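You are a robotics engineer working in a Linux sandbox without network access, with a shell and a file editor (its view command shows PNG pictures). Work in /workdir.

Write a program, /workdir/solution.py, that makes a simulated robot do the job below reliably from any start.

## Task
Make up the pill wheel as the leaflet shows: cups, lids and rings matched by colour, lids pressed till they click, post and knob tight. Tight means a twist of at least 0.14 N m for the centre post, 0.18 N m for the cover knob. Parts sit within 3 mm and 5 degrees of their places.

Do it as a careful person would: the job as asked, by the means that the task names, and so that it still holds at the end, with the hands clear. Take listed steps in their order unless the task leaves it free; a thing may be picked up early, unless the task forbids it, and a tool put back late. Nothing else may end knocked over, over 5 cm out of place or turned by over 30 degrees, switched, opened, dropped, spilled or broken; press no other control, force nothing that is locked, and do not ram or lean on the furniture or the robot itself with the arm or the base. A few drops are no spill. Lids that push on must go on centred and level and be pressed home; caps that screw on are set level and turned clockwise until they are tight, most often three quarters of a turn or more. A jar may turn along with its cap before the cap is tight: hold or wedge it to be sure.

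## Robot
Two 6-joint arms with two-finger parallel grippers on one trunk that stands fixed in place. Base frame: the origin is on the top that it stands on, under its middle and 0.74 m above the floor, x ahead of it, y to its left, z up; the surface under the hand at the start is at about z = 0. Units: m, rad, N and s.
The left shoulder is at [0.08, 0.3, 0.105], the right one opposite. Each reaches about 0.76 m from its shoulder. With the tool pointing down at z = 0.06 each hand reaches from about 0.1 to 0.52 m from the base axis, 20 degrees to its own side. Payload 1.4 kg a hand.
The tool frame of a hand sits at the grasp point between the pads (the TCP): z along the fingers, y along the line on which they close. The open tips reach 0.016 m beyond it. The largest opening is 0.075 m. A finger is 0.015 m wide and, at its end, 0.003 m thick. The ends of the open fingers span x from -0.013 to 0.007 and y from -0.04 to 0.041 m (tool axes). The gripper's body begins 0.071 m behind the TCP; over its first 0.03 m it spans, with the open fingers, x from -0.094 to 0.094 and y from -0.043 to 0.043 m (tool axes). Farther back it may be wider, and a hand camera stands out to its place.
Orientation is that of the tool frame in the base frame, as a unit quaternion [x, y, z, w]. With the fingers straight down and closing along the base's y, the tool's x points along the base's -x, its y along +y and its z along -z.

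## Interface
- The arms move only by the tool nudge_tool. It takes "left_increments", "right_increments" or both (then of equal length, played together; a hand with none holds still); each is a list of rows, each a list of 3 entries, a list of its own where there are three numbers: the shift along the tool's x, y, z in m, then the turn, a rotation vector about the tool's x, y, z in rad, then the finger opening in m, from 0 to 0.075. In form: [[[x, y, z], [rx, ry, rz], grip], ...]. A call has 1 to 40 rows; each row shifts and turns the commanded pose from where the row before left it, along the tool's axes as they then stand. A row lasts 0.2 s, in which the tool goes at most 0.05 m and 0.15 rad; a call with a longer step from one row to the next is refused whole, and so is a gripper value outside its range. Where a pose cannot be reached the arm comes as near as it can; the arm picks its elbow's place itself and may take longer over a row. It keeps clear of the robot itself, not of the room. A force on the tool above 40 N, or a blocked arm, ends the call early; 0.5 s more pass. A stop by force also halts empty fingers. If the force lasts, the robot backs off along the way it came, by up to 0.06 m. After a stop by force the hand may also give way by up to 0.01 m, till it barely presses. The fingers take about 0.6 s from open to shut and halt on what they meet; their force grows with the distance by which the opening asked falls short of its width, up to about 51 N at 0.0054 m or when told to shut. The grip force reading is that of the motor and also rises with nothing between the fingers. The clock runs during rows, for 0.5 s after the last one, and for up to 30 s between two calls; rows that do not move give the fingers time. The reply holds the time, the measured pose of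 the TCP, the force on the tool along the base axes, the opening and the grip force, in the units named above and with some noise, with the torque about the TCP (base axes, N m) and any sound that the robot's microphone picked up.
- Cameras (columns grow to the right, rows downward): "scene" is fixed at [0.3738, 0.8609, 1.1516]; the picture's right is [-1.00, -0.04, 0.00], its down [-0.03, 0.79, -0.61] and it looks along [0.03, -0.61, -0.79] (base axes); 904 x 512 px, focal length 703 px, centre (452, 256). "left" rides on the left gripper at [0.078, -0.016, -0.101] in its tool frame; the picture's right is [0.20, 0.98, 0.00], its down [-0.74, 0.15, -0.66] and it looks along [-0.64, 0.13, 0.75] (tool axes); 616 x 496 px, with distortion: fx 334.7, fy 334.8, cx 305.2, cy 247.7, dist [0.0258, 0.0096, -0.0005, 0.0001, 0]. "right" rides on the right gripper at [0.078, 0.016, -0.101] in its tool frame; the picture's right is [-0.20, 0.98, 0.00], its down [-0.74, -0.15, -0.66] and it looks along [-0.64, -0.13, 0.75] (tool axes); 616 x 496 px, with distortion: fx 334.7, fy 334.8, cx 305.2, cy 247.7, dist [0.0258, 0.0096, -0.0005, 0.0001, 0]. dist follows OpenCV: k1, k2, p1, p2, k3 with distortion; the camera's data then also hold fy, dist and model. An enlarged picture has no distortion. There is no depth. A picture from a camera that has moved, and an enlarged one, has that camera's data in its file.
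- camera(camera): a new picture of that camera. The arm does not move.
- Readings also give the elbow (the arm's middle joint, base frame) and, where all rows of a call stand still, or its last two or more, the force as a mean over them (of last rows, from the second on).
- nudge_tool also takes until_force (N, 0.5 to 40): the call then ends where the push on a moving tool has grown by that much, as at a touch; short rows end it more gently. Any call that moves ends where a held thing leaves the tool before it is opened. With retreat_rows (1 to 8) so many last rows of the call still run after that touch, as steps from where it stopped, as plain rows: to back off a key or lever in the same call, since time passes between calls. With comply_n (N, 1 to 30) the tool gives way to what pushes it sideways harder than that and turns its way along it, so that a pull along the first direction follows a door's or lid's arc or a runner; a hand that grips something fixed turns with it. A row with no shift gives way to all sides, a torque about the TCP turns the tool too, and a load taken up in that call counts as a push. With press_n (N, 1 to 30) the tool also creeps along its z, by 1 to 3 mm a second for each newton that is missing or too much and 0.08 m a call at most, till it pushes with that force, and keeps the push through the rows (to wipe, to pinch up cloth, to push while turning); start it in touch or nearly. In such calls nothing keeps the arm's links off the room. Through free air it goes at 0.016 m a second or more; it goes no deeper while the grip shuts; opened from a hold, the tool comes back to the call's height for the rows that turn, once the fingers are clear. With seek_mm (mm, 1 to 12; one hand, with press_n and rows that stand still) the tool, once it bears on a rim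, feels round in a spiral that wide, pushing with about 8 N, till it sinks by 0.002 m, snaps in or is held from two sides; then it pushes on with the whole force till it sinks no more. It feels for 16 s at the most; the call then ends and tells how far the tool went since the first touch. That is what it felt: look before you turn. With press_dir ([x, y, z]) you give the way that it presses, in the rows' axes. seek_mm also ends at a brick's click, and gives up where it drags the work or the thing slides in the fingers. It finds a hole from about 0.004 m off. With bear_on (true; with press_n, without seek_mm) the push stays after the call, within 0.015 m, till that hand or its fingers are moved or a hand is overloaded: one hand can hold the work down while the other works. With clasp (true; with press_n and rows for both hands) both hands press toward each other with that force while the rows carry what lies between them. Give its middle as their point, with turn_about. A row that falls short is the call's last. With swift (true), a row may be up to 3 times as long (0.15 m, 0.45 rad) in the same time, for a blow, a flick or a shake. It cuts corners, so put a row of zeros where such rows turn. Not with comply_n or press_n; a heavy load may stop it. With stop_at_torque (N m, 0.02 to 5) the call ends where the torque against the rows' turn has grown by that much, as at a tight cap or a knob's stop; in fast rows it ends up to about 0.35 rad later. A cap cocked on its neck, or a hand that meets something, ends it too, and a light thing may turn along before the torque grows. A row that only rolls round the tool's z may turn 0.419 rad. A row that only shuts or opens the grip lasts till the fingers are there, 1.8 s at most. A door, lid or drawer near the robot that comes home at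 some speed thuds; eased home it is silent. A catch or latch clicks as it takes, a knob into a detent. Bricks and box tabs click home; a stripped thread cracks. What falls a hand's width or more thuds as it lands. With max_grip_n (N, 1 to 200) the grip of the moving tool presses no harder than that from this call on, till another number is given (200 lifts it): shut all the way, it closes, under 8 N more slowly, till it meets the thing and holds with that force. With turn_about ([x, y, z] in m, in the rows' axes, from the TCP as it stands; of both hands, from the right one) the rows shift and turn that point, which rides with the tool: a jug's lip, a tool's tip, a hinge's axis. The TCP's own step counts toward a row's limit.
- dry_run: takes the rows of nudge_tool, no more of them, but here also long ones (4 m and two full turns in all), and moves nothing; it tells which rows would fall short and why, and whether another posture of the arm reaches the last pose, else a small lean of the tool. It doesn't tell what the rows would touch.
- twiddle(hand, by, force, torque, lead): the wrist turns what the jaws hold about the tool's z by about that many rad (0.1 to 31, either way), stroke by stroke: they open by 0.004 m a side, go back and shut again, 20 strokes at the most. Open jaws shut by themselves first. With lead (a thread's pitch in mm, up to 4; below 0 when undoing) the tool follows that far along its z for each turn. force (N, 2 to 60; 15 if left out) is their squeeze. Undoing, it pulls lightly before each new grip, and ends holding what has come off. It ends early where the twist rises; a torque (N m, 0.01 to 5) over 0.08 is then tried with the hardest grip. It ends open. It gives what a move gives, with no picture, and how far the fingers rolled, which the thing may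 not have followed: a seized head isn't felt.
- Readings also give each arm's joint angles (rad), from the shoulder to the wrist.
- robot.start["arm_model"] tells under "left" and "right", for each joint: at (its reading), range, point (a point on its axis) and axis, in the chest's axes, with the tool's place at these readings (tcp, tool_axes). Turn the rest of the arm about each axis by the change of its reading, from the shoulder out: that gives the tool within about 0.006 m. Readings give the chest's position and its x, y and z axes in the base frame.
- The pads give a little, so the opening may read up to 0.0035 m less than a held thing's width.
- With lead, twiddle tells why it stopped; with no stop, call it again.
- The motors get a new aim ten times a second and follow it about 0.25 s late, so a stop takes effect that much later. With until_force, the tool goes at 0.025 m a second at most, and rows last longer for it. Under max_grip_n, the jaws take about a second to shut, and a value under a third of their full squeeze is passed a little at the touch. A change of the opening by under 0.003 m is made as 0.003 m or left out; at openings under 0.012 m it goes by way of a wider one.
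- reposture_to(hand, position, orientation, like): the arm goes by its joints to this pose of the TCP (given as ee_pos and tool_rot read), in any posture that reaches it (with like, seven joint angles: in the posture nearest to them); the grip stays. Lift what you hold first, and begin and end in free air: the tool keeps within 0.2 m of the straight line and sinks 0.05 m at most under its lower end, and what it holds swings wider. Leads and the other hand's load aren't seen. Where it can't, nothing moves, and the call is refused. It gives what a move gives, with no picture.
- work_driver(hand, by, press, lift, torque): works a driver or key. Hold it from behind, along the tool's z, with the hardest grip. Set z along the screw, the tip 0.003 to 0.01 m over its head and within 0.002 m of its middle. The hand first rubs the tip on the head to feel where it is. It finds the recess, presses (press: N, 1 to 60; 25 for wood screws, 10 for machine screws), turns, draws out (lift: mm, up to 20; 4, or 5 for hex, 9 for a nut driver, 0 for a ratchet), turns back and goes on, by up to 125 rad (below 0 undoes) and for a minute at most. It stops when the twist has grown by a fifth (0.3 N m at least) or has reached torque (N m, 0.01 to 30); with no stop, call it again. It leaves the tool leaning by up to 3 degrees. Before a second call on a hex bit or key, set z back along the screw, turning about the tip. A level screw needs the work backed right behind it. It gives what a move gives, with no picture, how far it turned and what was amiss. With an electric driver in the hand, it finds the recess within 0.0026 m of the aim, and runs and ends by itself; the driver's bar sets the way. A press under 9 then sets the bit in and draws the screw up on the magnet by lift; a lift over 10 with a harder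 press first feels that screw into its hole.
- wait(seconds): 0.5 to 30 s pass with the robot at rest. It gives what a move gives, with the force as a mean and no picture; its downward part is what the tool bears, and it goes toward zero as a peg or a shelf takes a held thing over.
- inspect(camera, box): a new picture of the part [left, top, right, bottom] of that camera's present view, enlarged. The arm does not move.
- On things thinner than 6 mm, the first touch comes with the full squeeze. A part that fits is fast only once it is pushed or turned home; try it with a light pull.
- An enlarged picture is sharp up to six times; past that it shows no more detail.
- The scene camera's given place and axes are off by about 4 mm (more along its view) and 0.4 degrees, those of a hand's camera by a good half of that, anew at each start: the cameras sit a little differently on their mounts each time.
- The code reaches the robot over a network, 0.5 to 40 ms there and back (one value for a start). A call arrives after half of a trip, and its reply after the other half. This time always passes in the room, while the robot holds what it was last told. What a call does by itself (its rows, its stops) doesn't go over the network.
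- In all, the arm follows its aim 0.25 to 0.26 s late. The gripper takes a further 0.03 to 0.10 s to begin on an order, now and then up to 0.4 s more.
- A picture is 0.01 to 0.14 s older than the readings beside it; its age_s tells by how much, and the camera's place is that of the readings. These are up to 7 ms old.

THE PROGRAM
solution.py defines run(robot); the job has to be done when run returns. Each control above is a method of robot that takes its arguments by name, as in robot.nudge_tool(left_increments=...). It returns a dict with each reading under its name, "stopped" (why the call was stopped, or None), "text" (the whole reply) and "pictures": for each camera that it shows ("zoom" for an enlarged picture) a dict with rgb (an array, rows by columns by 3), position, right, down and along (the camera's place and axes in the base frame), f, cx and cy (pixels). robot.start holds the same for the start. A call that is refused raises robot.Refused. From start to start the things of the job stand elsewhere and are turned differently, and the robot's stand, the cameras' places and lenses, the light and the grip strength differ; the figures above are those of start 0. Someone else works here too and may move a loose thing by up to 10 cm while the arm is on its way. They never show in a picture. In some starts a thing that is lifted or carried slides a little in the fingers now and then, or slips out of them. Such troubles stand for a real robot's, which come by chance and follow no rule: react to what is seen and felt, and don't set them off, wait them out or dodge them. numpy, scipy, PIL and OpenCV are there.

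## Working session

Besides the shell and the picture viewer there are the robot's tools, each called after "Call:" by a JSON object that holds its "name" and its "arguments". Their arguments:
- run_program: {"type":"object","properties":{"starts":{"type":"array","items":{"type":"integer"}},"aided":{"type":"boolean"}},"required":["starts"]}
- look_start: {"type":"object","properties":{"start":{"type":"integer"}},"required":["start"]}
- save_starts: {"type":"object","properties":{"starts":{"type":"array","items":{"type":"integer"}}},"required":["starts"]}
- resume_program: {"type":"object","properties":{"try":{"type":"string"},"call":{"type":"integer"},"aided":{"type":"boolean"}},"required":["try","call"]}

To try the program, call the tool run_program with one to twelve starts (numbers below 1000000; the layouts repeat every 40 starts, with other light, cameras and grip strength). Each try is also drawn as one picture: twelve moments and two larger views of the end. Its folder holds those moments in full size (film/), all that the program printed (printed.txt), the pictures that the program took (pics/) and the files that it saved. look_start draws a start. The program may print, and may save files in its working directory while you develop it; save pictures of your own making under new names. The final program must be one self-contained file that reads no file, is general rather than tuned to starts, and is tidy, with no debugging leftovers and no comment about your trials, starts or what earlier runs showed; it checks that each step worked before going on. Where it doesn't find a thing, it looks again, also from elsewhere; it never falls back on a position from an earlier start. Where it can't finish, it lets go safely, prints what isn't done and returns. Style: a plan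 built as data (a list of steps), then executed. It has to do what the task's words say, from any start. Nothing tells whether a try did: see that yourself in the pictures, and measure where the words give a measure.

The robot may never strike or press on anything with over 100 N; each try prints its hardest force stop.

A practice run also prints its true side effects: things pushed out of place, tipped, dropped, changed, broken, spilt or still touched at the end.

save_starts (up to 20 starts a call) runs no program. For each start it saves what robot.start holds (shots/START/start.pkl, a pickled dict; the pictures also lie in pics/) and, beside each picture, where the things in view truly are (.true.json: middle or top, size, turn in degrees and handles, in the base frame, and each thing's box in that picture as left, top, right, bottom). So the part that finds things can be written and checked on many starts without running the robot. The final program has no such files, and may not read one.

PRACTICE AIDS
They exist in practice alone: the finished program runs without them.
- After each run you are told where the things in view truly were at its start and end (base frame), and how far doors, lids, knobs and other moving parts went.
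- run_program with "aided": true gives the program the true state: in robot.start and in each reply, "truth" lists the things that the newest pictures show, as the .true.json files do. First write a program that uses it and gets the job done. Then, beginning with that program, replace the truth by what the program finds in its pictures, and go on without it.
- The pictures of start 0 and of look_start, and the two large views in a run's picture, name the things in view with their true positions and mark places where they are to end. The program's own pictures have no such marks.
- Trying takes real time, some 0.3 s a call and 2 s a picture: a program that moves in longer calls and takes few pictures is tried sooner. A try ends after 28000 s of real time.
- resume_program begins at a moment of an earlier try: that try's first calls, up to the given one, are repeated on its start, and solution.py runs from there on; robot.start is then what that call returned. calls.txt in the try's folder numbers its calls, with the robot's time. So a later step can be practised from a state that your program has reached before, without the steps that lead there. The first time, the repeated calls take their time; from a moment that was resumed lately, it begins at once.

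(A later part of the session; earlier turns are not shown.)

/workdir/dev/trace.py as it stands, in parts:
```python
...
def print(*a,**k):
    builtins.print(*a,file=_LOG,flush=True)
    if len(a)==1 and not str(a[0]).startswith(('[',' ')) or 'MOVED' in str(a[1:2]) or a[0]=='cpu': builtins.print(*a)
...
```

Call:
{"name": "run_program", "arguments": {"starts": [4000,4003,4007,4010,4013,4016,4019,4022,4026,4029,4033,4036]}}

```text
start 4000: the program ran to its end; ended at 1592 s after 1243 calls; force stops 0; side effects: none; picture: runs/051_start4000/film.png
truly, at the start (base frame, m): pill wheel base middle [0.361, 0.046, 0.013], turned -134.0 degrees; red pill cup middle [0.532, 0.105, 0.014], turned -10.0 degrees; orange pill cup middle [0.333, 0.292, 0.014], turned -5.0 degrees; yellow pill cup middle [0.605, 0.163, 0.014], turned 164.0 degrees; green pill cup middle [0.633, 0.308, 0.014], turned 148.0 degrees; blue pill cup middle [0.474, 0.235, 0.014], turned -65.0 degrees; purple pill cup middle [0.585, 0.255, 0.014], turned 137.0 degrees; pink pill cup middle [0.457, 0.307, 0.014], turned -65.0 degrees; clear cover middle [0.72, 0.077, 0.029], turned -127.0 degrees; red cup lid middle [0.125, -0.125, 0.006], turned 78.0 degrees; orange cup lid middle [0.232, -0.157, 0.006], turned -112.0 degrees; yellow cup lid middle [0.215, -0.062, 0.006], turned -154.0 degrees; green cup lid middle [0.179, -0.199, 0.006], turned 177.0 degrees; blue cup lid middle [0.001, -0.113, 0.006], turned -1.0 degrees; pink cup lid middle [0.27, -0.096, 0.006], turned -39.0 degrees; centre post middle [0.436, -0.104, 0.013], turned 63.0 degrees
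truly, at the end (base frame, m): pill wheel base middle [0.366, 0.049, 0.013], turned -138.0 degrees; red pill cup middle [0.327, 0.092, 0.028], turned -67.0 degrees; orange pill cup middle [0.375, 0.107, 0.028], turned -24.0 degrees; yellow pill cup middle [0.416, 0.077, 0.028], turned 156.0 degrees; green pill cup middle [0.419, 0.026, 0.028], turned 157.0 degrees; blue pill cup middle [0.381, -0.007, 0.028], turned -132.0 degrees; pink pill cup middle [0.308, 0.045, 0.028], turned -135.0 degrees; clear cover middle [0.365, 0.049, 0.045], turned -164.0 degrees; red cup lid middle [0.327, 0.092, 0.042], turned 121.0 degrees; orange cup lid middle [0.375, 0.107, 0.042], turned -161.0 degrees; yellow cup lid middle [0.416, 0.077, 0.042], turned -111.0 degrees; green cup lid middle [0.419, 0.026, 0.042], turned -160.0 degrees; blue cup lid middle [0.381, -0.007, 0.042], turned 61.0 degrees; purple cup lid middle [0.331, 0.002, 0.042], turned -11.0 degrees; pink cup lid middle [0.308, 0.045, 0.042], turned -38.0 degrees; centre post middle [0.366, 0.049, 0.048], turned 88.0 degrees
put the red cup in its ring: the red cup is not where it was
The pill wheel is made up.

start 4003: the program ran to its end; ended at 1735 s after 1206 calls; force stops 0; side effects: none; picture: runs/051_start4003/film.png
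truly, at the start (base frame, m): pill wheel base middle [0.292, 0.056, 0.013], turned -139.0 degrees; red pill cup middle [0.436, 0.129, 0.014], turned -83.0 degrees; orange pill cup middle [0.308, 0.28, 0.014], turned 64.0 degrees; yellow pill cup middle [0.57, 0.329, 0.014], turned -124.0 degrees; green pill cup middle [0.408, 0.303, 0.014], turned 63.0 degrees; blue pill cup middle [0.367, 0.2, 0.014], turned -16.0 degrees; purple pill cup middle [0.491, 0.232, 0.014], turned -29.0 degrees; pink pill cup middle [0.499, 0.305, 0.014], turned 51.0 degrees; clear cover middle [0.64, 0.148, 0.029], turned -161.0 degrees; red cup lid middle [-0.042, -0.098, 0.006], turned 83.0 degrees; orange cup lid middle [0.192, -0.171, 0.006], turned -180.0 degrees; yellow cup lid middle [0.064, -0.086, 0.006], turned 157.0 degrees; green cup lid middle [0.0, -0.178, 0.006], turned -153.0 degrees; blue cup lid middle [-0.036, -0.266, 0.006], turned 112.0 degrees; purple cup lid middle [0.139, -0.202, 0.006], turned 136.0 degrees; pink cup lid middle [0.119, -0.034, 0.006], turned 143.0 degrees
truly, at the end (base frame, m): pill wheel base middle [0.293, 0.054, 0.013], turned -141.0 degrees; red pill cup middle [0.257, 0.099, 0.028], turned -115.0 degrees; orange pill cup middle [0.306, 0.11, 0.028], turned 42.0 degrees; yellow pill cup middle [0.345, 0.08, 0.028], turned 43.0 degrees; green pill cup middle [0.346, 0.029, 0.028], turned 20.0 degrees; blue pill cup middle [0.307, -0.003, 0.028], turned -49.0 degrees; purple pill cup middle [0.257, 0.008, 0.028], turned -60.0 degrees; pink pill cup middle [0.236, 0.053, 0.028], turned -32.0 degrees; clear cover middle [0.292, 0.054, 0.045], turned 107.0 degrees; red cup lid middle [0.257, 0.099, 0.042], turned -28.0 degrees; orange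 cup lid middle [0.306, 0.11, 0.042], turned -34.0 degrees; yellow cup lid middle [0.345, 0.08, 0.042], turned 124.0 degrees; green cup lid middle [0.346, 0.029, 0.042], turned 106.0 degrees; blue cup lid middle [0.307, -0.003, 0.042], turned 71.0 degrees; purple cup lid middle [0.257, 0.008, 0.042], turned -167.0 degrees; pink cup lid middle [0.236, 0.053, 0.042], turned 151.0 degrees
The pill wheel is made up.

start 4007: the program ran to its end; ended at 1605 s after 1230 calls; force stops 0; side effects: none; picture: runs/051_start4007/film.png
truly, at the start (base frame, m): pill wheel base middle [0.41, 0.154, 0.013], turned -140.0 degrees; red pill cup middle [0.621, 0.115, 0.014], turned -140.0 degrees; orange pill cup middle [0.59, 0.211, 0.014], turned -31.0 degrees; yellow pill cup middle [0.699, 0.331, 0.014], turned 1.0 degrees; green pill cup middle [0.648, 0.371, 0.014], turned -101.0 degrees; blue pill cup middle [0.348, 0.39, 0.014], turned 97.0 degrees; purple pill cup middle [0.499, 0.282, 0.014], turned -74.0 degrees; pink pill cup middle [0.572, 0.405, 0.014], turned 101.0 degrees; clear cover middle [0.759, 0.179, 0.029], turned 31.0 degrees; red cup lid middle [0.17, -0.055, 0.006], turned -166.0 degrees; orange cup lid middle [0.261, -0.079, 0.006], turned -105.0 degrees; yellow cup lid middle [0.323, 0.021, 0.006], turned -173.0 degrees; green cup lid middle [0.27, -0.17, 0.006], turned -162.0 degrees; blue cup lid middle [0.162, -0.152, 0.006], turned 12.0 degrees; purple cup lid middle [0.243, 0.06, 0.006], turned -127.0 degrees; pink cup lid middle [0.348, -0.104, 0.006], turned 99.0 degrees
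truly, at the end (base frame, m): pill wheel base middle [0.358, 0.205, 0.013], turned -141.0 degrees; red pill cup middle [0.322, 0.25, 0.028], turned -79.0 degrees; orange pill cup middle [0.37, 0.262, 0.028], turned 160.0 degrees; yellow pill cup middle [0.41, 0.231, 0.028], turned -8.0 degrees; green pill cup middle [0.411, 0.181, 0.028], turned -118.0 degrees; blue pill cup middle [0.372, 0.149, 0.028], turned 58.0 degrees; purple pill cup middle [0.323, 0.159, 0.028], turned -104.0 degrees; pink pill cup middle [0.301, 0.204, 0.028], turned 103.0 degrees; clear cover middle [0.358, 0.204, 0.045], turned -43.0 degrees; red cup lid middle [0.322, 0.25, 0.042], turned -77.0 degrees; orange cup lid middle [0.37, 0.262, 0.042], turned -45.0 degrees; yellow cup lid middle [0.41, 0.231, 0.042], turned -141.0 degrees; green cup lid middle [0.411, 0.181, 0.042], turned -101.0 degrees; blue cup lid middle [0.372, 0.149, 0.042], turned -35.0 degrees; purple cup lid middle [0.323, 0.159, 0.042], turned -96.0 degrees; pink cup lid middle [0.301, 0.204, 0.042], turned 42.0 degrees
The pill wheel is made up.

start 4010: the program ran to its end; ended at 1433 s after 1063 calls; force stops 0; side effects: none; picture: runs/051_start4010/film.png
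truly, at the start (base frame, m): pill wheel base middle [0.263, 0.285, 0.013], turned 85.0 degrees; red pill cup middle [0.387, 0.478, 0.014], turned 25.0 degrees; orange pill cup middle [0.109, 0.423, 0.014], turned -39.0 degrees; green pill cup middle [0.351, 0.69, 0.014], turned 120.0 degrees; pink pill cup middle [0.191, 0.571, 0.014], turned -71.0 degrees; clear cover middle [0.565, 0.52, 0.029], turned 16.0 degrees; red cup lid middle [0.22, 0.012, 0.006], turned -89.0 degrees; orange cup lid middle [0.329, 0.049, 0.006], turned -43.0 degrees; yellow cup lid middle [0.289, 0.133, 0.006], turned -97.0 degrees; green cup lid middle [0.32, -0.045, 0.006], turned -142.0 degrees; blue cup lid middle [0.148, -0.017, 0.006], turned 179.0 degrees; purple cup lid middle [0.222, 0.103, 0.006], turned -101.0 degrees; pink cup lid middle [0.353, 0.114, 0.006], turned -110.0 degrees; centre post middle [0.443, 0.248, 0.013], turned -41.0 degrees; cover knob middle [0.421, 0.143, 0.009], turned 146.0 degrees; leaflet middle [0.614, 0.077, 0.133], turned -92.0 degrees
truly, at the end (base frame, m): pill wheel base middle [0.265, 0.288, 0.013], turned 87.0 degrees; red pill cup middle [0.324, 0.285, 0.028], turned -2.0 degrees; orange pill cup middle [0.299, 0.241, 0.028], turned -115.0 degrees; yellow pill cup middle [0.25, 0.232, 0.028], turned -172.0 degrees; green pill cup middle [0.212, 0.265, 0.028], turned -76.0 degrees; blue pill cup middle [0.215, 0.315, 0.028], turned 18.0 degrees; purple pill cup middle [0.255, 0.345, 0.028], turned -126.0 degrees; pink pill cup middle [0.304, 0.331, 0.028], turned -126.0 degrees; clear cover middle [0.266, 0.287, 0.045], turned -69.0 degrees; red cup lid middle [0.324, 0.285, 0.042], turned -26.0 degrees; orange cup lid middle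 [0.299, 0.241, 0.042], turned -19.0 degrees; yellow cup lid middle [0.25, 0.232, 0.042], turned -73.0 degrees; green cup lid middle [0.212, 0.265, 0.042], turned -148.0 degrees; blue cup lid middle [0.215, 0.315, 0.042], turned -147.0 degrees; purple cup lid middle [0.255, 0.345, 0.042], turned -57.0 degrees; pink cup lid middle [0.304, 0.331, 0.042], turned -66.0 degrees
The pill wheel is made up.

start 4013: the program ran to its end; ended at 1145 s after 1018 calls; force stops 0; side effects: none; picture: runs/051_start4013/film.png
truly, at the start (base frame, m): pill wheel base middle [0.351, 0.221, 0.013], turned 45.0 degrees; red pill cup middle [0.482, 0.122, 0.014], turned -146.0 degrees; orange pill cup middle [0.549, 0.227, 0.014], turned -77.0 degrees; yellow pill cup middle [0.612, 0.344, 0.014], turned 177.0 degrees; blue pill cup middle [0.421, 0.355, 0.014], turned -176.0 degrees; purple pill cup middle [0.513, 0.326, 0.014], turned -40.0 degrees; pink pill cup middle [0.502, 0.509, 0.014], turned -36.0 degrees; clear cover middle [0.754, 0.163, 0.029], turned -117.0 degrees; red cup lid middle [0.137, -0.054, 0.006], turned 115.0 degrees; orange cup lid middle [0.239, -0.025, 0.006], turned -168.0 degrees; yellow cup lid middle [0.261, 0.062, 0.006], turned 19.0 degrees; green cup lid middle [0.183, -0.117, 0.006], turned -104.0 degrees; blue cup lid middle [0.187, -0.242, 0.006], turned -13.0 degrees; purple cup lid middle [0.127, 0.141, 0.006], turned 64.0 degrees; pink cup lid middle [0.381, -0.016, 0.006], turned -148.0 degrees; centre post middle [0.417, 0.055, 0.013], turned 4.0 degrees
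truly, at the end (base frame, m): pill wheel base middle [0.352, 0.223, 0.013], turned 42.0 degrees; red pill cup middle [0.392, 0.179, 0.028], turned -117.0 degrees; orange pill cup middle [0.343, 0.165, 0.028], turned 12.0 degrees; yellow pill cup middle [0.302, 0.194, 0.028], turned 125.0 degrees; green pill cup middle [0.299, 0.245, 0.028], turned 122.0 degrees; blue pill cup middle [0.336, 0.278, 0.028], turned -176.0 degrees; purple pill cup middle [0.386, 0.27, 0.028], turned -51.0 degrees; pink pill cup middle [0.41, 0.226, 0.028], turned 3.0 degrees; clear cover middle [0.754, 0.163, 0.029], turned -117.0 degrees; red cup lid middle [0.392, 0.179, 0.042], turned 175.0 degrees; orange cup lid middle [0.227, 0.198, 0.006], turned -54.0 degrees; yellow cup lid middle [0.302, 0.194, 0.042], turned 30.0 degrees; green cup lid middle [0.183, -0.117, 0.006], turned -104.0 degrees; blue cup lid middle [0.187, -0.242, 0.006], turned -13.0 degrees; purple cup lid middle [0.386, 0.27, 0.042], turned 101.0 degrees; pink cup lid middle [0.381, -0.016, 0.006], turned -148.0 degrees
set the yellow lid on: the fingers missed the yellow lid
set the orange lid on: the orange lid does not go into its place
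set the orange lid on: the orange lid does not sit in its place
set the orange lid on: the orange lid is not where it was
set the orange lid on: the orange lid is not where it was
set the orange lid on: the orange lid is not where it was
set the orange lid on: the orange lid is not where it was
Not done: set the orange lid on, press the orange lid home, set the green lid on, press the green lid home, set the pink lid on, press the pink lid home, set the blue lid on, press the blue lid home, put the cover on, set the knob on, screw the knob tight

start 4016: the program ran to its end; ended at 1446 s after 1119 calls; force stops 0; side effects: none; picture: runs/051_start4016/film.png
truly, at the start (base frame, m): pill wheel base middle [0.302, 0.26, 0.013], turned -89.0 degrees; red pill cup middle [0.223, 0.398, 0.014], turned -94.0 degrees; orange pill cup middle [0.163, 0.493, 0.014], turned -148.0 degrees; yellow pill cup middle [0.377, 0.57, 0.014], turned 132.0 degrees; green pill cup middle [0.208, 0.666, 0.014], turned -156.0 degrees; blue pill cup middle [0.366, 0.42, 0.014], turned 4.0 degrees; purple pill cup middle [0.307, 0.416, 0.014], turned 26.0 degrees; pink pill cup middle [0.309, 0.481, 0.014], turned -123.0 degrees; clear cover middle [0.542, 0.507, 0.029], turned -173.0 degrees; red cup lid middle [0.199, 0.07, 0.006], turned 100.0 degrees; orange cup lid middle [0.472, -0.048, 0.006], turned -32.0 degrees; yellow cup lid middle [0.254, 0.115, 0.006], turned 1.0 degrees; green cup lid middle [0.386, -0.007, 0.006], turned 14.0 degrees; purple cup lid middle [0.266, 0.005, 0.006], turned 113.0 degrees; pink cup lid middle [0.391, 0.08, 0.006], turned 53.0 degrees; centre post middle [0.442, 0.159, 0.013], turned 82.0 degrees
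truly, at the end (base frame, m): pill wheel base middle [0.305, 0.258, 0.013], turned -90.0 degrees; red pill cup middle [0.248, 0.258, 0.028], turned -141.0 degrees; orange pill cup middle [0.269, 0.303, 0.028], turned 164.0 degrees; yellow pill cup middle [0.319, 0.315, 0.028], turned 84.0 degrees; green pill cup middle [0.358, 0.284, 0.028], turned 135.0 degrees; blue pill cup middle [0.359, 0.233, 0.028], turned -23.0 degrees; purple pill cup middle [0.319, 0.201, 0.028], turned -12.0 degrees; pink pill cup middle [0.27, 0.212, 0.028], turned 179.0 degrees; clear cover middle [0.306, 0.257, 0.045], turned 153.0 degrees; red cup lid middle [0.248, 0.258, 0.042], turned 152.0 degrees; orange cup lid middle [0.269, 0.303, 0.042], turned 9.0 degrees; yellow cup lid middle [0.319, 0.315, 0.042], turned 52.0 degrees; green cup lid middle [0.358, 0.284, 0.042], turned 55.0 degrees; blue cup lid middle [0.359, 0.233, 0.042], turned -91.0 degrees; purple cup lid middle [0.319, 0.201, 0.042], turned 144.0 degrees; pink cup lid middle [0.27, 0.212, 0.042], turned 64.0 degrees
The pill wheel is made up.

start 4019: the program ran to its end; ended at 1453 s after 1123 calls; force stops 0; side effects: none; picture: runs/051_start4019/film.png
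truly, at the start (base frame, m): pill wheel base middle [0.303, 0.246, 0.013], turned -95.0 degrees; orange pill cup middle [0.17, 0.525, 0.014], turned -44.0 degrees; yellow pill cup middle [0.309, 0.648, 0.014], turned -8.0 degrees; green pill cup middle [0.106, 0.525, 0.014], turned 161.0 degrees; blue pill cup middle [0.305, 0.403, 0.014], turned 9.0 degrees; purple pill cup middle [0.366, 0.443, 0.014], turned 30.0 degrees; clear cover middle [0.537, 0.501, 0.029], turned -40.0 degrees; red cup lid middle [0.091, -0.045, 0.006], turned -64.0 degrees; orange cup lid middle [0.207, -0.056, 0.006], turned -98.0 degrees; yellow cup lid middle [0.118, 0.224, 0.006], turned 49.0 degrees; green cup lid middle [0.308, -0.017, 0.006], turned -62.0 degrees; blue cup lid middle [0.074, -0.126, 0.006], turned 31.0 degrees; purple cup lid middle [0.1, 0.129, 0.006], turned -13.0 degrees; pink cup lid middle [0.216, 0.085, 0.006], turned -47.0 degrees; centre post middle [0.387, 0.089, 0.013], turned -158.0 degrees; cover knob middle [0.392, 0.009, 0.009], turned 138.0 degrees
truly, at the end (base frame, m): pill wheel base middle [0.303, 0.246, 0.013], turned -97.0 degrees; red pill cup middle [0.245, 0.253, 0.028], turned -115.0 degrees; orange pill cup middle [0.273, 0.295, 0.028], turned -103.0 degrees; yellow pill cup middle [0.323, 0.3, 0.028], turned -88.0 degrees; green pill cup middle [0.358, 0.265, 0.028], turned 44.0 degrees; blue pill cup middle [0.352, 0.215, 0.028], turned -31.0 degrees; purple pill cup middle [0.309, 0.188, 0.028], turned -9.0 degrees; pink pill cup middle [0.262, 0.205, 0.028], turned -114.0 degrees; clear cover middle [0.303, 0.246, 0.045], turned -120.0 degrees; red cup lid middle [0.245, 0.253, 0.042], turned -73.0 degrees; orange cup lid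 middle [0.273, 0.295, 0.042], turned -29.0 degrees; yellow cup lid middle [0.323, 0.3, 0.042], turned 39.0 degrees; green cup lid middle [0.358, 0.265, 0.042], turned -32.0 degrees; blue cup lid middle [0.352, 0.215, 0.042], turned -178.0 degrees; purple cup lid middle [0.309, 0.188, 0.042], turned 27.0 degrees; pink cup lid middle [0.262, 0.205, 0.042], turned -29.0 degrees
set the blue lid on: the hand does not get down to the blue lid
The pill wheel is made up.

start 4022: the program ran to its end; ended at 1497 s after 1135 calls; force stops 0; side effects: none; picture: runs/051_start4022/film.png
truly, at the start (base frame, m): pill wheel base middle [0.448, 0.19, 0.013], turned -134.0 degrees; red pill cup middle [0.566, 0.308, 0.014], turned -31.0 degrees; orange pill cup middle [0.565, 0.398, 0.014], turned -65.0 degrees; yellow pill cup middle [0.698, 0.412, 0.014], turned -44.0 degrees; green pill cup middle [0.605, 0.537, 0.014], turned -81.0 degrees; blue pill cup middle [0.352, 0.388, 0.014], turned -140.0 degrees; purple pill cup middle [0.623, 0.333, 0.014], turned -35.0 degrees; pink pill cup middle [0.507, 0.489, 0.014], turned -111.0 degrees; clear cover middle [0.751, 0.242, 0.029], turned -66.0 degrees; red cup lid middle [0.312, -0.037, 0.006], turned 149.0 degrees; orange cup lid middle [0.201, 0.009, 0.006], turned -145.0 degrees; yellow cup lid middle [0.28, 0.158, 0.006], turned -13.0 degrees; green cup lid middle [0.247, -0.126, 0.006], turned 141.0 degrees; blue cup lid middle [0.094, -0.121, 0.006], turned -152.0 degrees; purple cup lid middle [0.256, 0.049, 0.006], turned -154.0 degrees; pink cup lid middle [0.317, 0.086, 0.006], turned -146.0 degrees
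truly, at the end (base frame, m): pill wheel base middle [0.458, 0.196, 0.013], turned -146.0 degrees; red pill cup middle [0.427, 0.245, 0.028], turned -20.0 degrees; orange pill cup middle [0.476, 0.251, 0.028], turned -90.0 degrees; yellow pill cup middle [0.513, 0.217, 0.028], turned -128.0 degrees; green pill cup middle [0.508, 0.166, 0.028], turned -47.0 degrees; blue pill cup middle [0.466, 0.139, 0.028], turned -146.0 degrees; purple pill cup middle [0.418, 0.154, 0.028], turned -173.0 degrees; pink pill cup middle [0.401, 0.201, 0.028], turned -48.0 degrees; clear cover middle [0.458, 0.195, 0.045], turned -88.0 degrees; red cup lid middle [0.427, 0.245, 0.042], turned -147.0 degrees; orange cup lid middle [0.476, 0.251, 0.042], turned -101.0 degrees; yellow cup lid middle [0.513, 0.217, 0.042], turned 79.0 degrees; green cup lid middle [0.508, 0.166, 0.042], turned 137.0 degrees; blue cup lid middle [0.466, 0.139, 0.042], turned 160.0 degrees; purple cup lid middle [0.418, 0.154, 0.042], turned -131.0 degrees; pink cup lid middle [0.401, 0.201, 0.042], turned -122.0 degrees
set the post on: the post is not where it was
The pill wheel is made up.

start 4026: the program ran to its end; ended at 1503 s after 1152 calls; force stops 0; side effects: none; picture: runs/051_start4026/film.png
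truly, at the start (base frame, m): pill wheel base middle [0.36, 0.15, 0.013], turned -90.0 degrees; red pill cup middle [0.499, 0.253, 0.014], turned 26.0 degrees; orange pill cup middle [0.372, 0.319, 0.014], turned -17.0 degrees; yellow pill cup middle [0.384, 0.518, 0.014], turned -154.0 degrees; green pill cup middle [0.36, 0.585, 0.014], turned 38.0 degrees; blue pill cup middle [0.286, 0.288, 0.014], turned 176.0 degrees; purple pill cup middle [0.381, 0.405, 0.014], turned -9.0 degrees; pink pill cup middle [0.141, 0.391, 0.014], turned -77.0 degrees; clear cover middle [0.556, 0.454, 0.029], turned -45.0 degrees; red cup lid middle [0.194, -0.07, 0.006], turned -152.0 degrees; orange cup lid middle [0.339, -0.122, 0.006], turned -66.0 degrees; yellow cup lid middle [0.33, -0.037, 0.006], turned -11.0 degrees; green cup lid middle [0.375, -0.19, 0.006], turned 84.0 degrees; blue cup lid middle [0.323, -0.334, 0.006], turned 134.0 degrees; purple cup lid middle [0.26, -0.121, 0.006], turned -153.0 degrees; centre post middle [0.481, 0.034, 0.013], turned -107.0 degrees
truly, at the end (base frame, m): pill wheel base middle [0.367, 0.148, 0.013], turned -100.0 degrees; red pill cup middle [0.31, 0.158, 0.028], turned -56.0 degrees; orange pill cup middle [0.339, 0.199, 0.028], turned -9.0 degrees; yellow pill cup middle [0.389, 0.202, 0.028], turned 153.0 degrees; green pill cup middle [0.422, 0.164, 0.028], turned -27.0 degrees; blue pill cup middle [0.414, 0.115, 0.028], turned 144.0 degrees; pink pill cup middle [0.324, 0.11, 0.028], turned 133.0 degrees; clear cover middle [0.366, 0.148, 0.045], turned -45.0 degrees; red cup lid middle [0.31, 0.158, 0.042], turned -164.0 degrees; orange cup lid middle [0.339, 0.199, 0.042], turned -119.0 degrees; yellow cup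 lid middle [0.389, 0.202, 0.042], turned 16.0 degrees; green cup lid middle [0.422, 0.164, 0.042], turned 161.0 degrees; blue cup lid middle [0.414, 0.115, 0.042], turned -128.0 degrees; purple cup lid middle [0.369, 0.09, 0.042], turned 175.0 degrees; pink cup lid middle [0.324, 0.11, 0.042], turned -163.0 degrees; centre post middle [0.367, 0.148, 0.048], turned 162.0 degrees
The pill wheel is made up.

start 4029: the program ran to its end; ended at 1586 s after 1210 calls; force stops 0; side effects: none; picture: runs/051_start4029/film.png
truly, at the start (base frame, m): pill wheel base middle [0.31, 0.2, 0.013], turned -90.0 degrees; red pill cup middle [0.353, 0.398, 0.014], turned 75.0 degrees; orange pill cup middle [0.154, 0.3, 0.014], turned -68.0 degrees; yellow pill cup middle [0.243, 0.458, 0.014], turned -14.0 degrees; green pill cup middle [0.205, 0.575, 0.014], turned 125.0 degrees; blue pill cup middle [0.253, 0.38, 0.014], turned 89.0 degrees; purple pill cup middle [0.441, 0.436, 0.014], turned -173.0 degrees; pink pill cup middle [0.422, 0.506, 0.014], turned -14.0 degrees; clear cover middle [0.585, 0.49, 0.029], turned 109.0 degrees; red cup lid middle [0.122, -0.053, 0.006], turned 57.0 degrees; orange cup lid middle [0.499, -0.025, 0.006], turned -22.0 degrees; yellow cup lid middle [0.127, 0.128, 0.006], turned 24.0 degrees; green cup lid middle [0.371, -0.172, 0.006], turned 56.0 degrees; blue cup lid middle [0.137, -0.174, 0.006], turned 37.0 degrees; purple cup lid middle [0.233, 0.038, 0.006], turned 146.0 degrees; pink cup lid middle [0.313, 0.059, 0.006], turned -66.0 degrees
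truly, at the end (base frame, m): pill wheel base middle [0.312, 0.197, 0.013], turned -91.0 degrees; red pill cup middle [0.254, 0.198, 0.028], turned 46.0 degrees; orange pill cup middle [0.277, 0.243, 0.028], turned -165.0 degrees; yellow pill cup middle [0.326, 0.253, 0.028], turned -60.0 degrees; green pill cup middle [0.365, 0.221, 0.028], turned 47.0 degrees; blue pill cup middle [0.364, 0.17, 0.028], turned 41.0 degrees; purple pill cup middle [0.324, 0.14, 0.028], turned 127.0 degrees; pink pill cup middle [0.275, 0.152, 0.028], turned -83.0 degrees; clear cover middle [0.311, 0.196, 0.045], turned 109.0 degrees; red cup lid middle [0.254, 0.198, 0.042], turned 159.0 degrees; orange cup lid middle [0.277, 0.243, 0.042], turned 97.0 degrees; yellow cup lid middle [0.326, 0.253, 0.042], turned 55.0 degrees; green cup lid middle [0.365, 0.221, 0.042], turned 107.0 degrees; blue cup lid middle [0.364, 0.17, 0.042], turned 10.0 degrees; purple cup lid middle [0.324, 0.14, 0.042], turned 177.0 degrees; pink cup lid middle [0.275, 0.152, 0.042], turned -55.0 degrees
set the post on: the post is not where it was
The pill wheel is made up.

start 4033: the program ran to its end; ended at 1409 s after 1072 calls; force stops 0; side effects: none; picture: runs/051_start4033/film.png
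truly, at the start (base frame, m): pill wheel base middle [0.306, 0.185, 0.013], turned 58.0 degrees; red pill cup middle [0.5, 0.23, 0.014], turned -64.0 degrees; orange pill cup middle [0.542, 0.326, 0.014], turned -49.0 degrees; yellow pill cup middle [0.579, 0.376, 0.014], turned -43.0 degrees; green pill cup middle [0.608, 0.452, 0.014], turned 58.0 degrees; blue pill cup middle [0.351, 0.395, 0.014], turned -110.0 degrees; purple pill cup middle [0.602, 0.3, 0.014], turned 122.0 degrees; pink pill cup middle [0.509, 0.391, 0.014], turned -32.0 degrees; clear cover middle [0.688, 0.184, 0.029], turned -142.0 degrees; red cup lid middle [0.192, 0.029, 0.006], turned -143.0 degrees; orange cup lid middle [0.361, -0.053, 0.006], turned -103.0 degrees; yellow cup lid middle [0.107, 0.16, 0.006], turned 29.0 degrees; green cup lid middle [0.186, -0.045, 0.006], turned 125.0 degrees; blue cup lid middle [0.088, -0.075, 0.006], turned 40.0 degrees; purple cup lid middle [0.057, 0.082, 0.006], turned -160.0 degrees; pink cup lid middle [0.251, -0.077, 0.006], turned -131.0 degrees
truly, at the end (base frame, m): pill wheel base middle [0.315, 0.182, 0.013], turned 49.0 degrees; red pill cup middle [0.359, 0.144, 0.028], turned -61.0 degrees; yellow pill cup middle [0.269, 0.148, 0.028], turned -101.0 degrees; green pill cup middle [0.259, 0.197, 0.028], turned -49.0 degrees; blue pill cup middle [0.293, 0.235, 0.028], turned -118.0 degrees; purple pill cup middle [0.343, 0.233, 0.028], turned 94.0 degrees; pink pill cup middle [0.372, 0.192, 0.028], turned -10.0 degrees; clear cover middle [0.315, 0.183, 0.045], turned -119.0 degrees; red cup lid middle [0.359, 0.144, 0.042], turned -120.0 degrees; orange cup lid middle [0.313, 0.124, 0.042], turned -20.0 degrees; yellow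 cup lid middle [0.269, 0.148, 0.042], turned 21.0 degrees; green cup lid middle [0.259, 0.197, 0.042], turned 167.0 degrees; blue cup lid middle [0.293, 0.235, 0.042], turned 141.0 degrees; purple cup lid middle [0.343, 0.233, 0.042], turned -167.0 degrees; pink cup lid middle [0.372, 0.192, 0.042], turned -109.0 degrees; centre post middle [0.315, 0.182, 0.048], turned -67.0 degrees
The pill wheel is made up.

start 4036: the program ran to its end; ended at 1492 s after 1120 calls; force stops 0; side effects: none; picture: runs/051_start4036/film.png
truly, at the start (base frame, m): pill wheel base middle [0.376, 0.212, 0.013], turned -130.0 degrees; red pill cup middle [0.52, 0.319, 0.014], turned 165.0 degrees; orange pill cup middle [0.452, 0.469, 0.014], turned -71.0 degrees; yellow pill cup middle [0.675, 0.456, 0.014], turned 110.0 degrees; green pill cup middle [0.646, 0.532, 0.014], turned -22.0 degrees; blue pill cup middle [0.261, 0.409, 0.014], turned 81.0 degrees; purple pill cup middle [0.622, 0.346, 0.014], turned -73.0 degrees; pink pill cup middle [0.435, 0.393, 0.014], turned 44.0 degrees; clear cover middle [0.703, 0.214, 0.029], turned -25.0 degrees; red cup lid middle [0.123, 0.04, 0.006], turned 45.0 degrees; orange cup lid middle [0.199, 0.01, 0.006], turned 101.0 degrees; yellow cup lid middle [0.151, 0.212, 0.006], turned 173.0 degrees; green cup lid middle [0.248, -0.086, 0.006], turned 79.0 degrees; blue cup lid middle [0.117, -0.11, 0.006], turned 177.0 degrees; purple cup lid middle [0.214, 0.102, 0.006], turned -166.0 degrees; pink cup lid middle [0.292, 0.061, 0.006], turned -138.0 degrees
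truly, at the end (base frame, m): pill wheel base middle [0.383, 0.21, 0.013], turned -133.0 degrees; red pill cup middle [0.341, 0.25, 0.028], turned -124.0 degrees; orange pill cup middle [0.388, 0.268, 0.028], turned -110.0 degrees; yellow pill cup middle [0.432, 0.243, 0.028], turned 92.0 degrees; green pill cup middle [0.439, 0.192, 0.028], turned -67.0 degrees; purple pill cup middle [0.354, 0.16, 0.028], turned -108.0 degrees; pink pill cup middle [0.326, 0.202, 0.028], turned 25.0 degrees; clear cover middle [0.382, 0.209, 0.045], turned -41.0 degrees; red cup lid middle [0.341, 0.25, 0.042], turned 97.0 degrees; orange cup lid middle [0.388, 0.268, 0.042], turned 152.0 degrees; yellow cup lid middle [0.432, 0.243, 0.042], turned 154.0 degrees; green cup lid middle [0.439, 0.192, 0.042], turned 120.0 degrees; blue cup lid middle [0.404, 0.155, 0.042], turned -132.0 degrees; purple cup lid middle [0.354, 0.16, 0.042], turned -143.0 degrees; pink cup lid middle [0.326, 0.202, 0.042], turned -156.0 degrees; centre post middle [0.383, 0.21, 0.048], turned 160.0 degrees
The pill wheel is made up.
```

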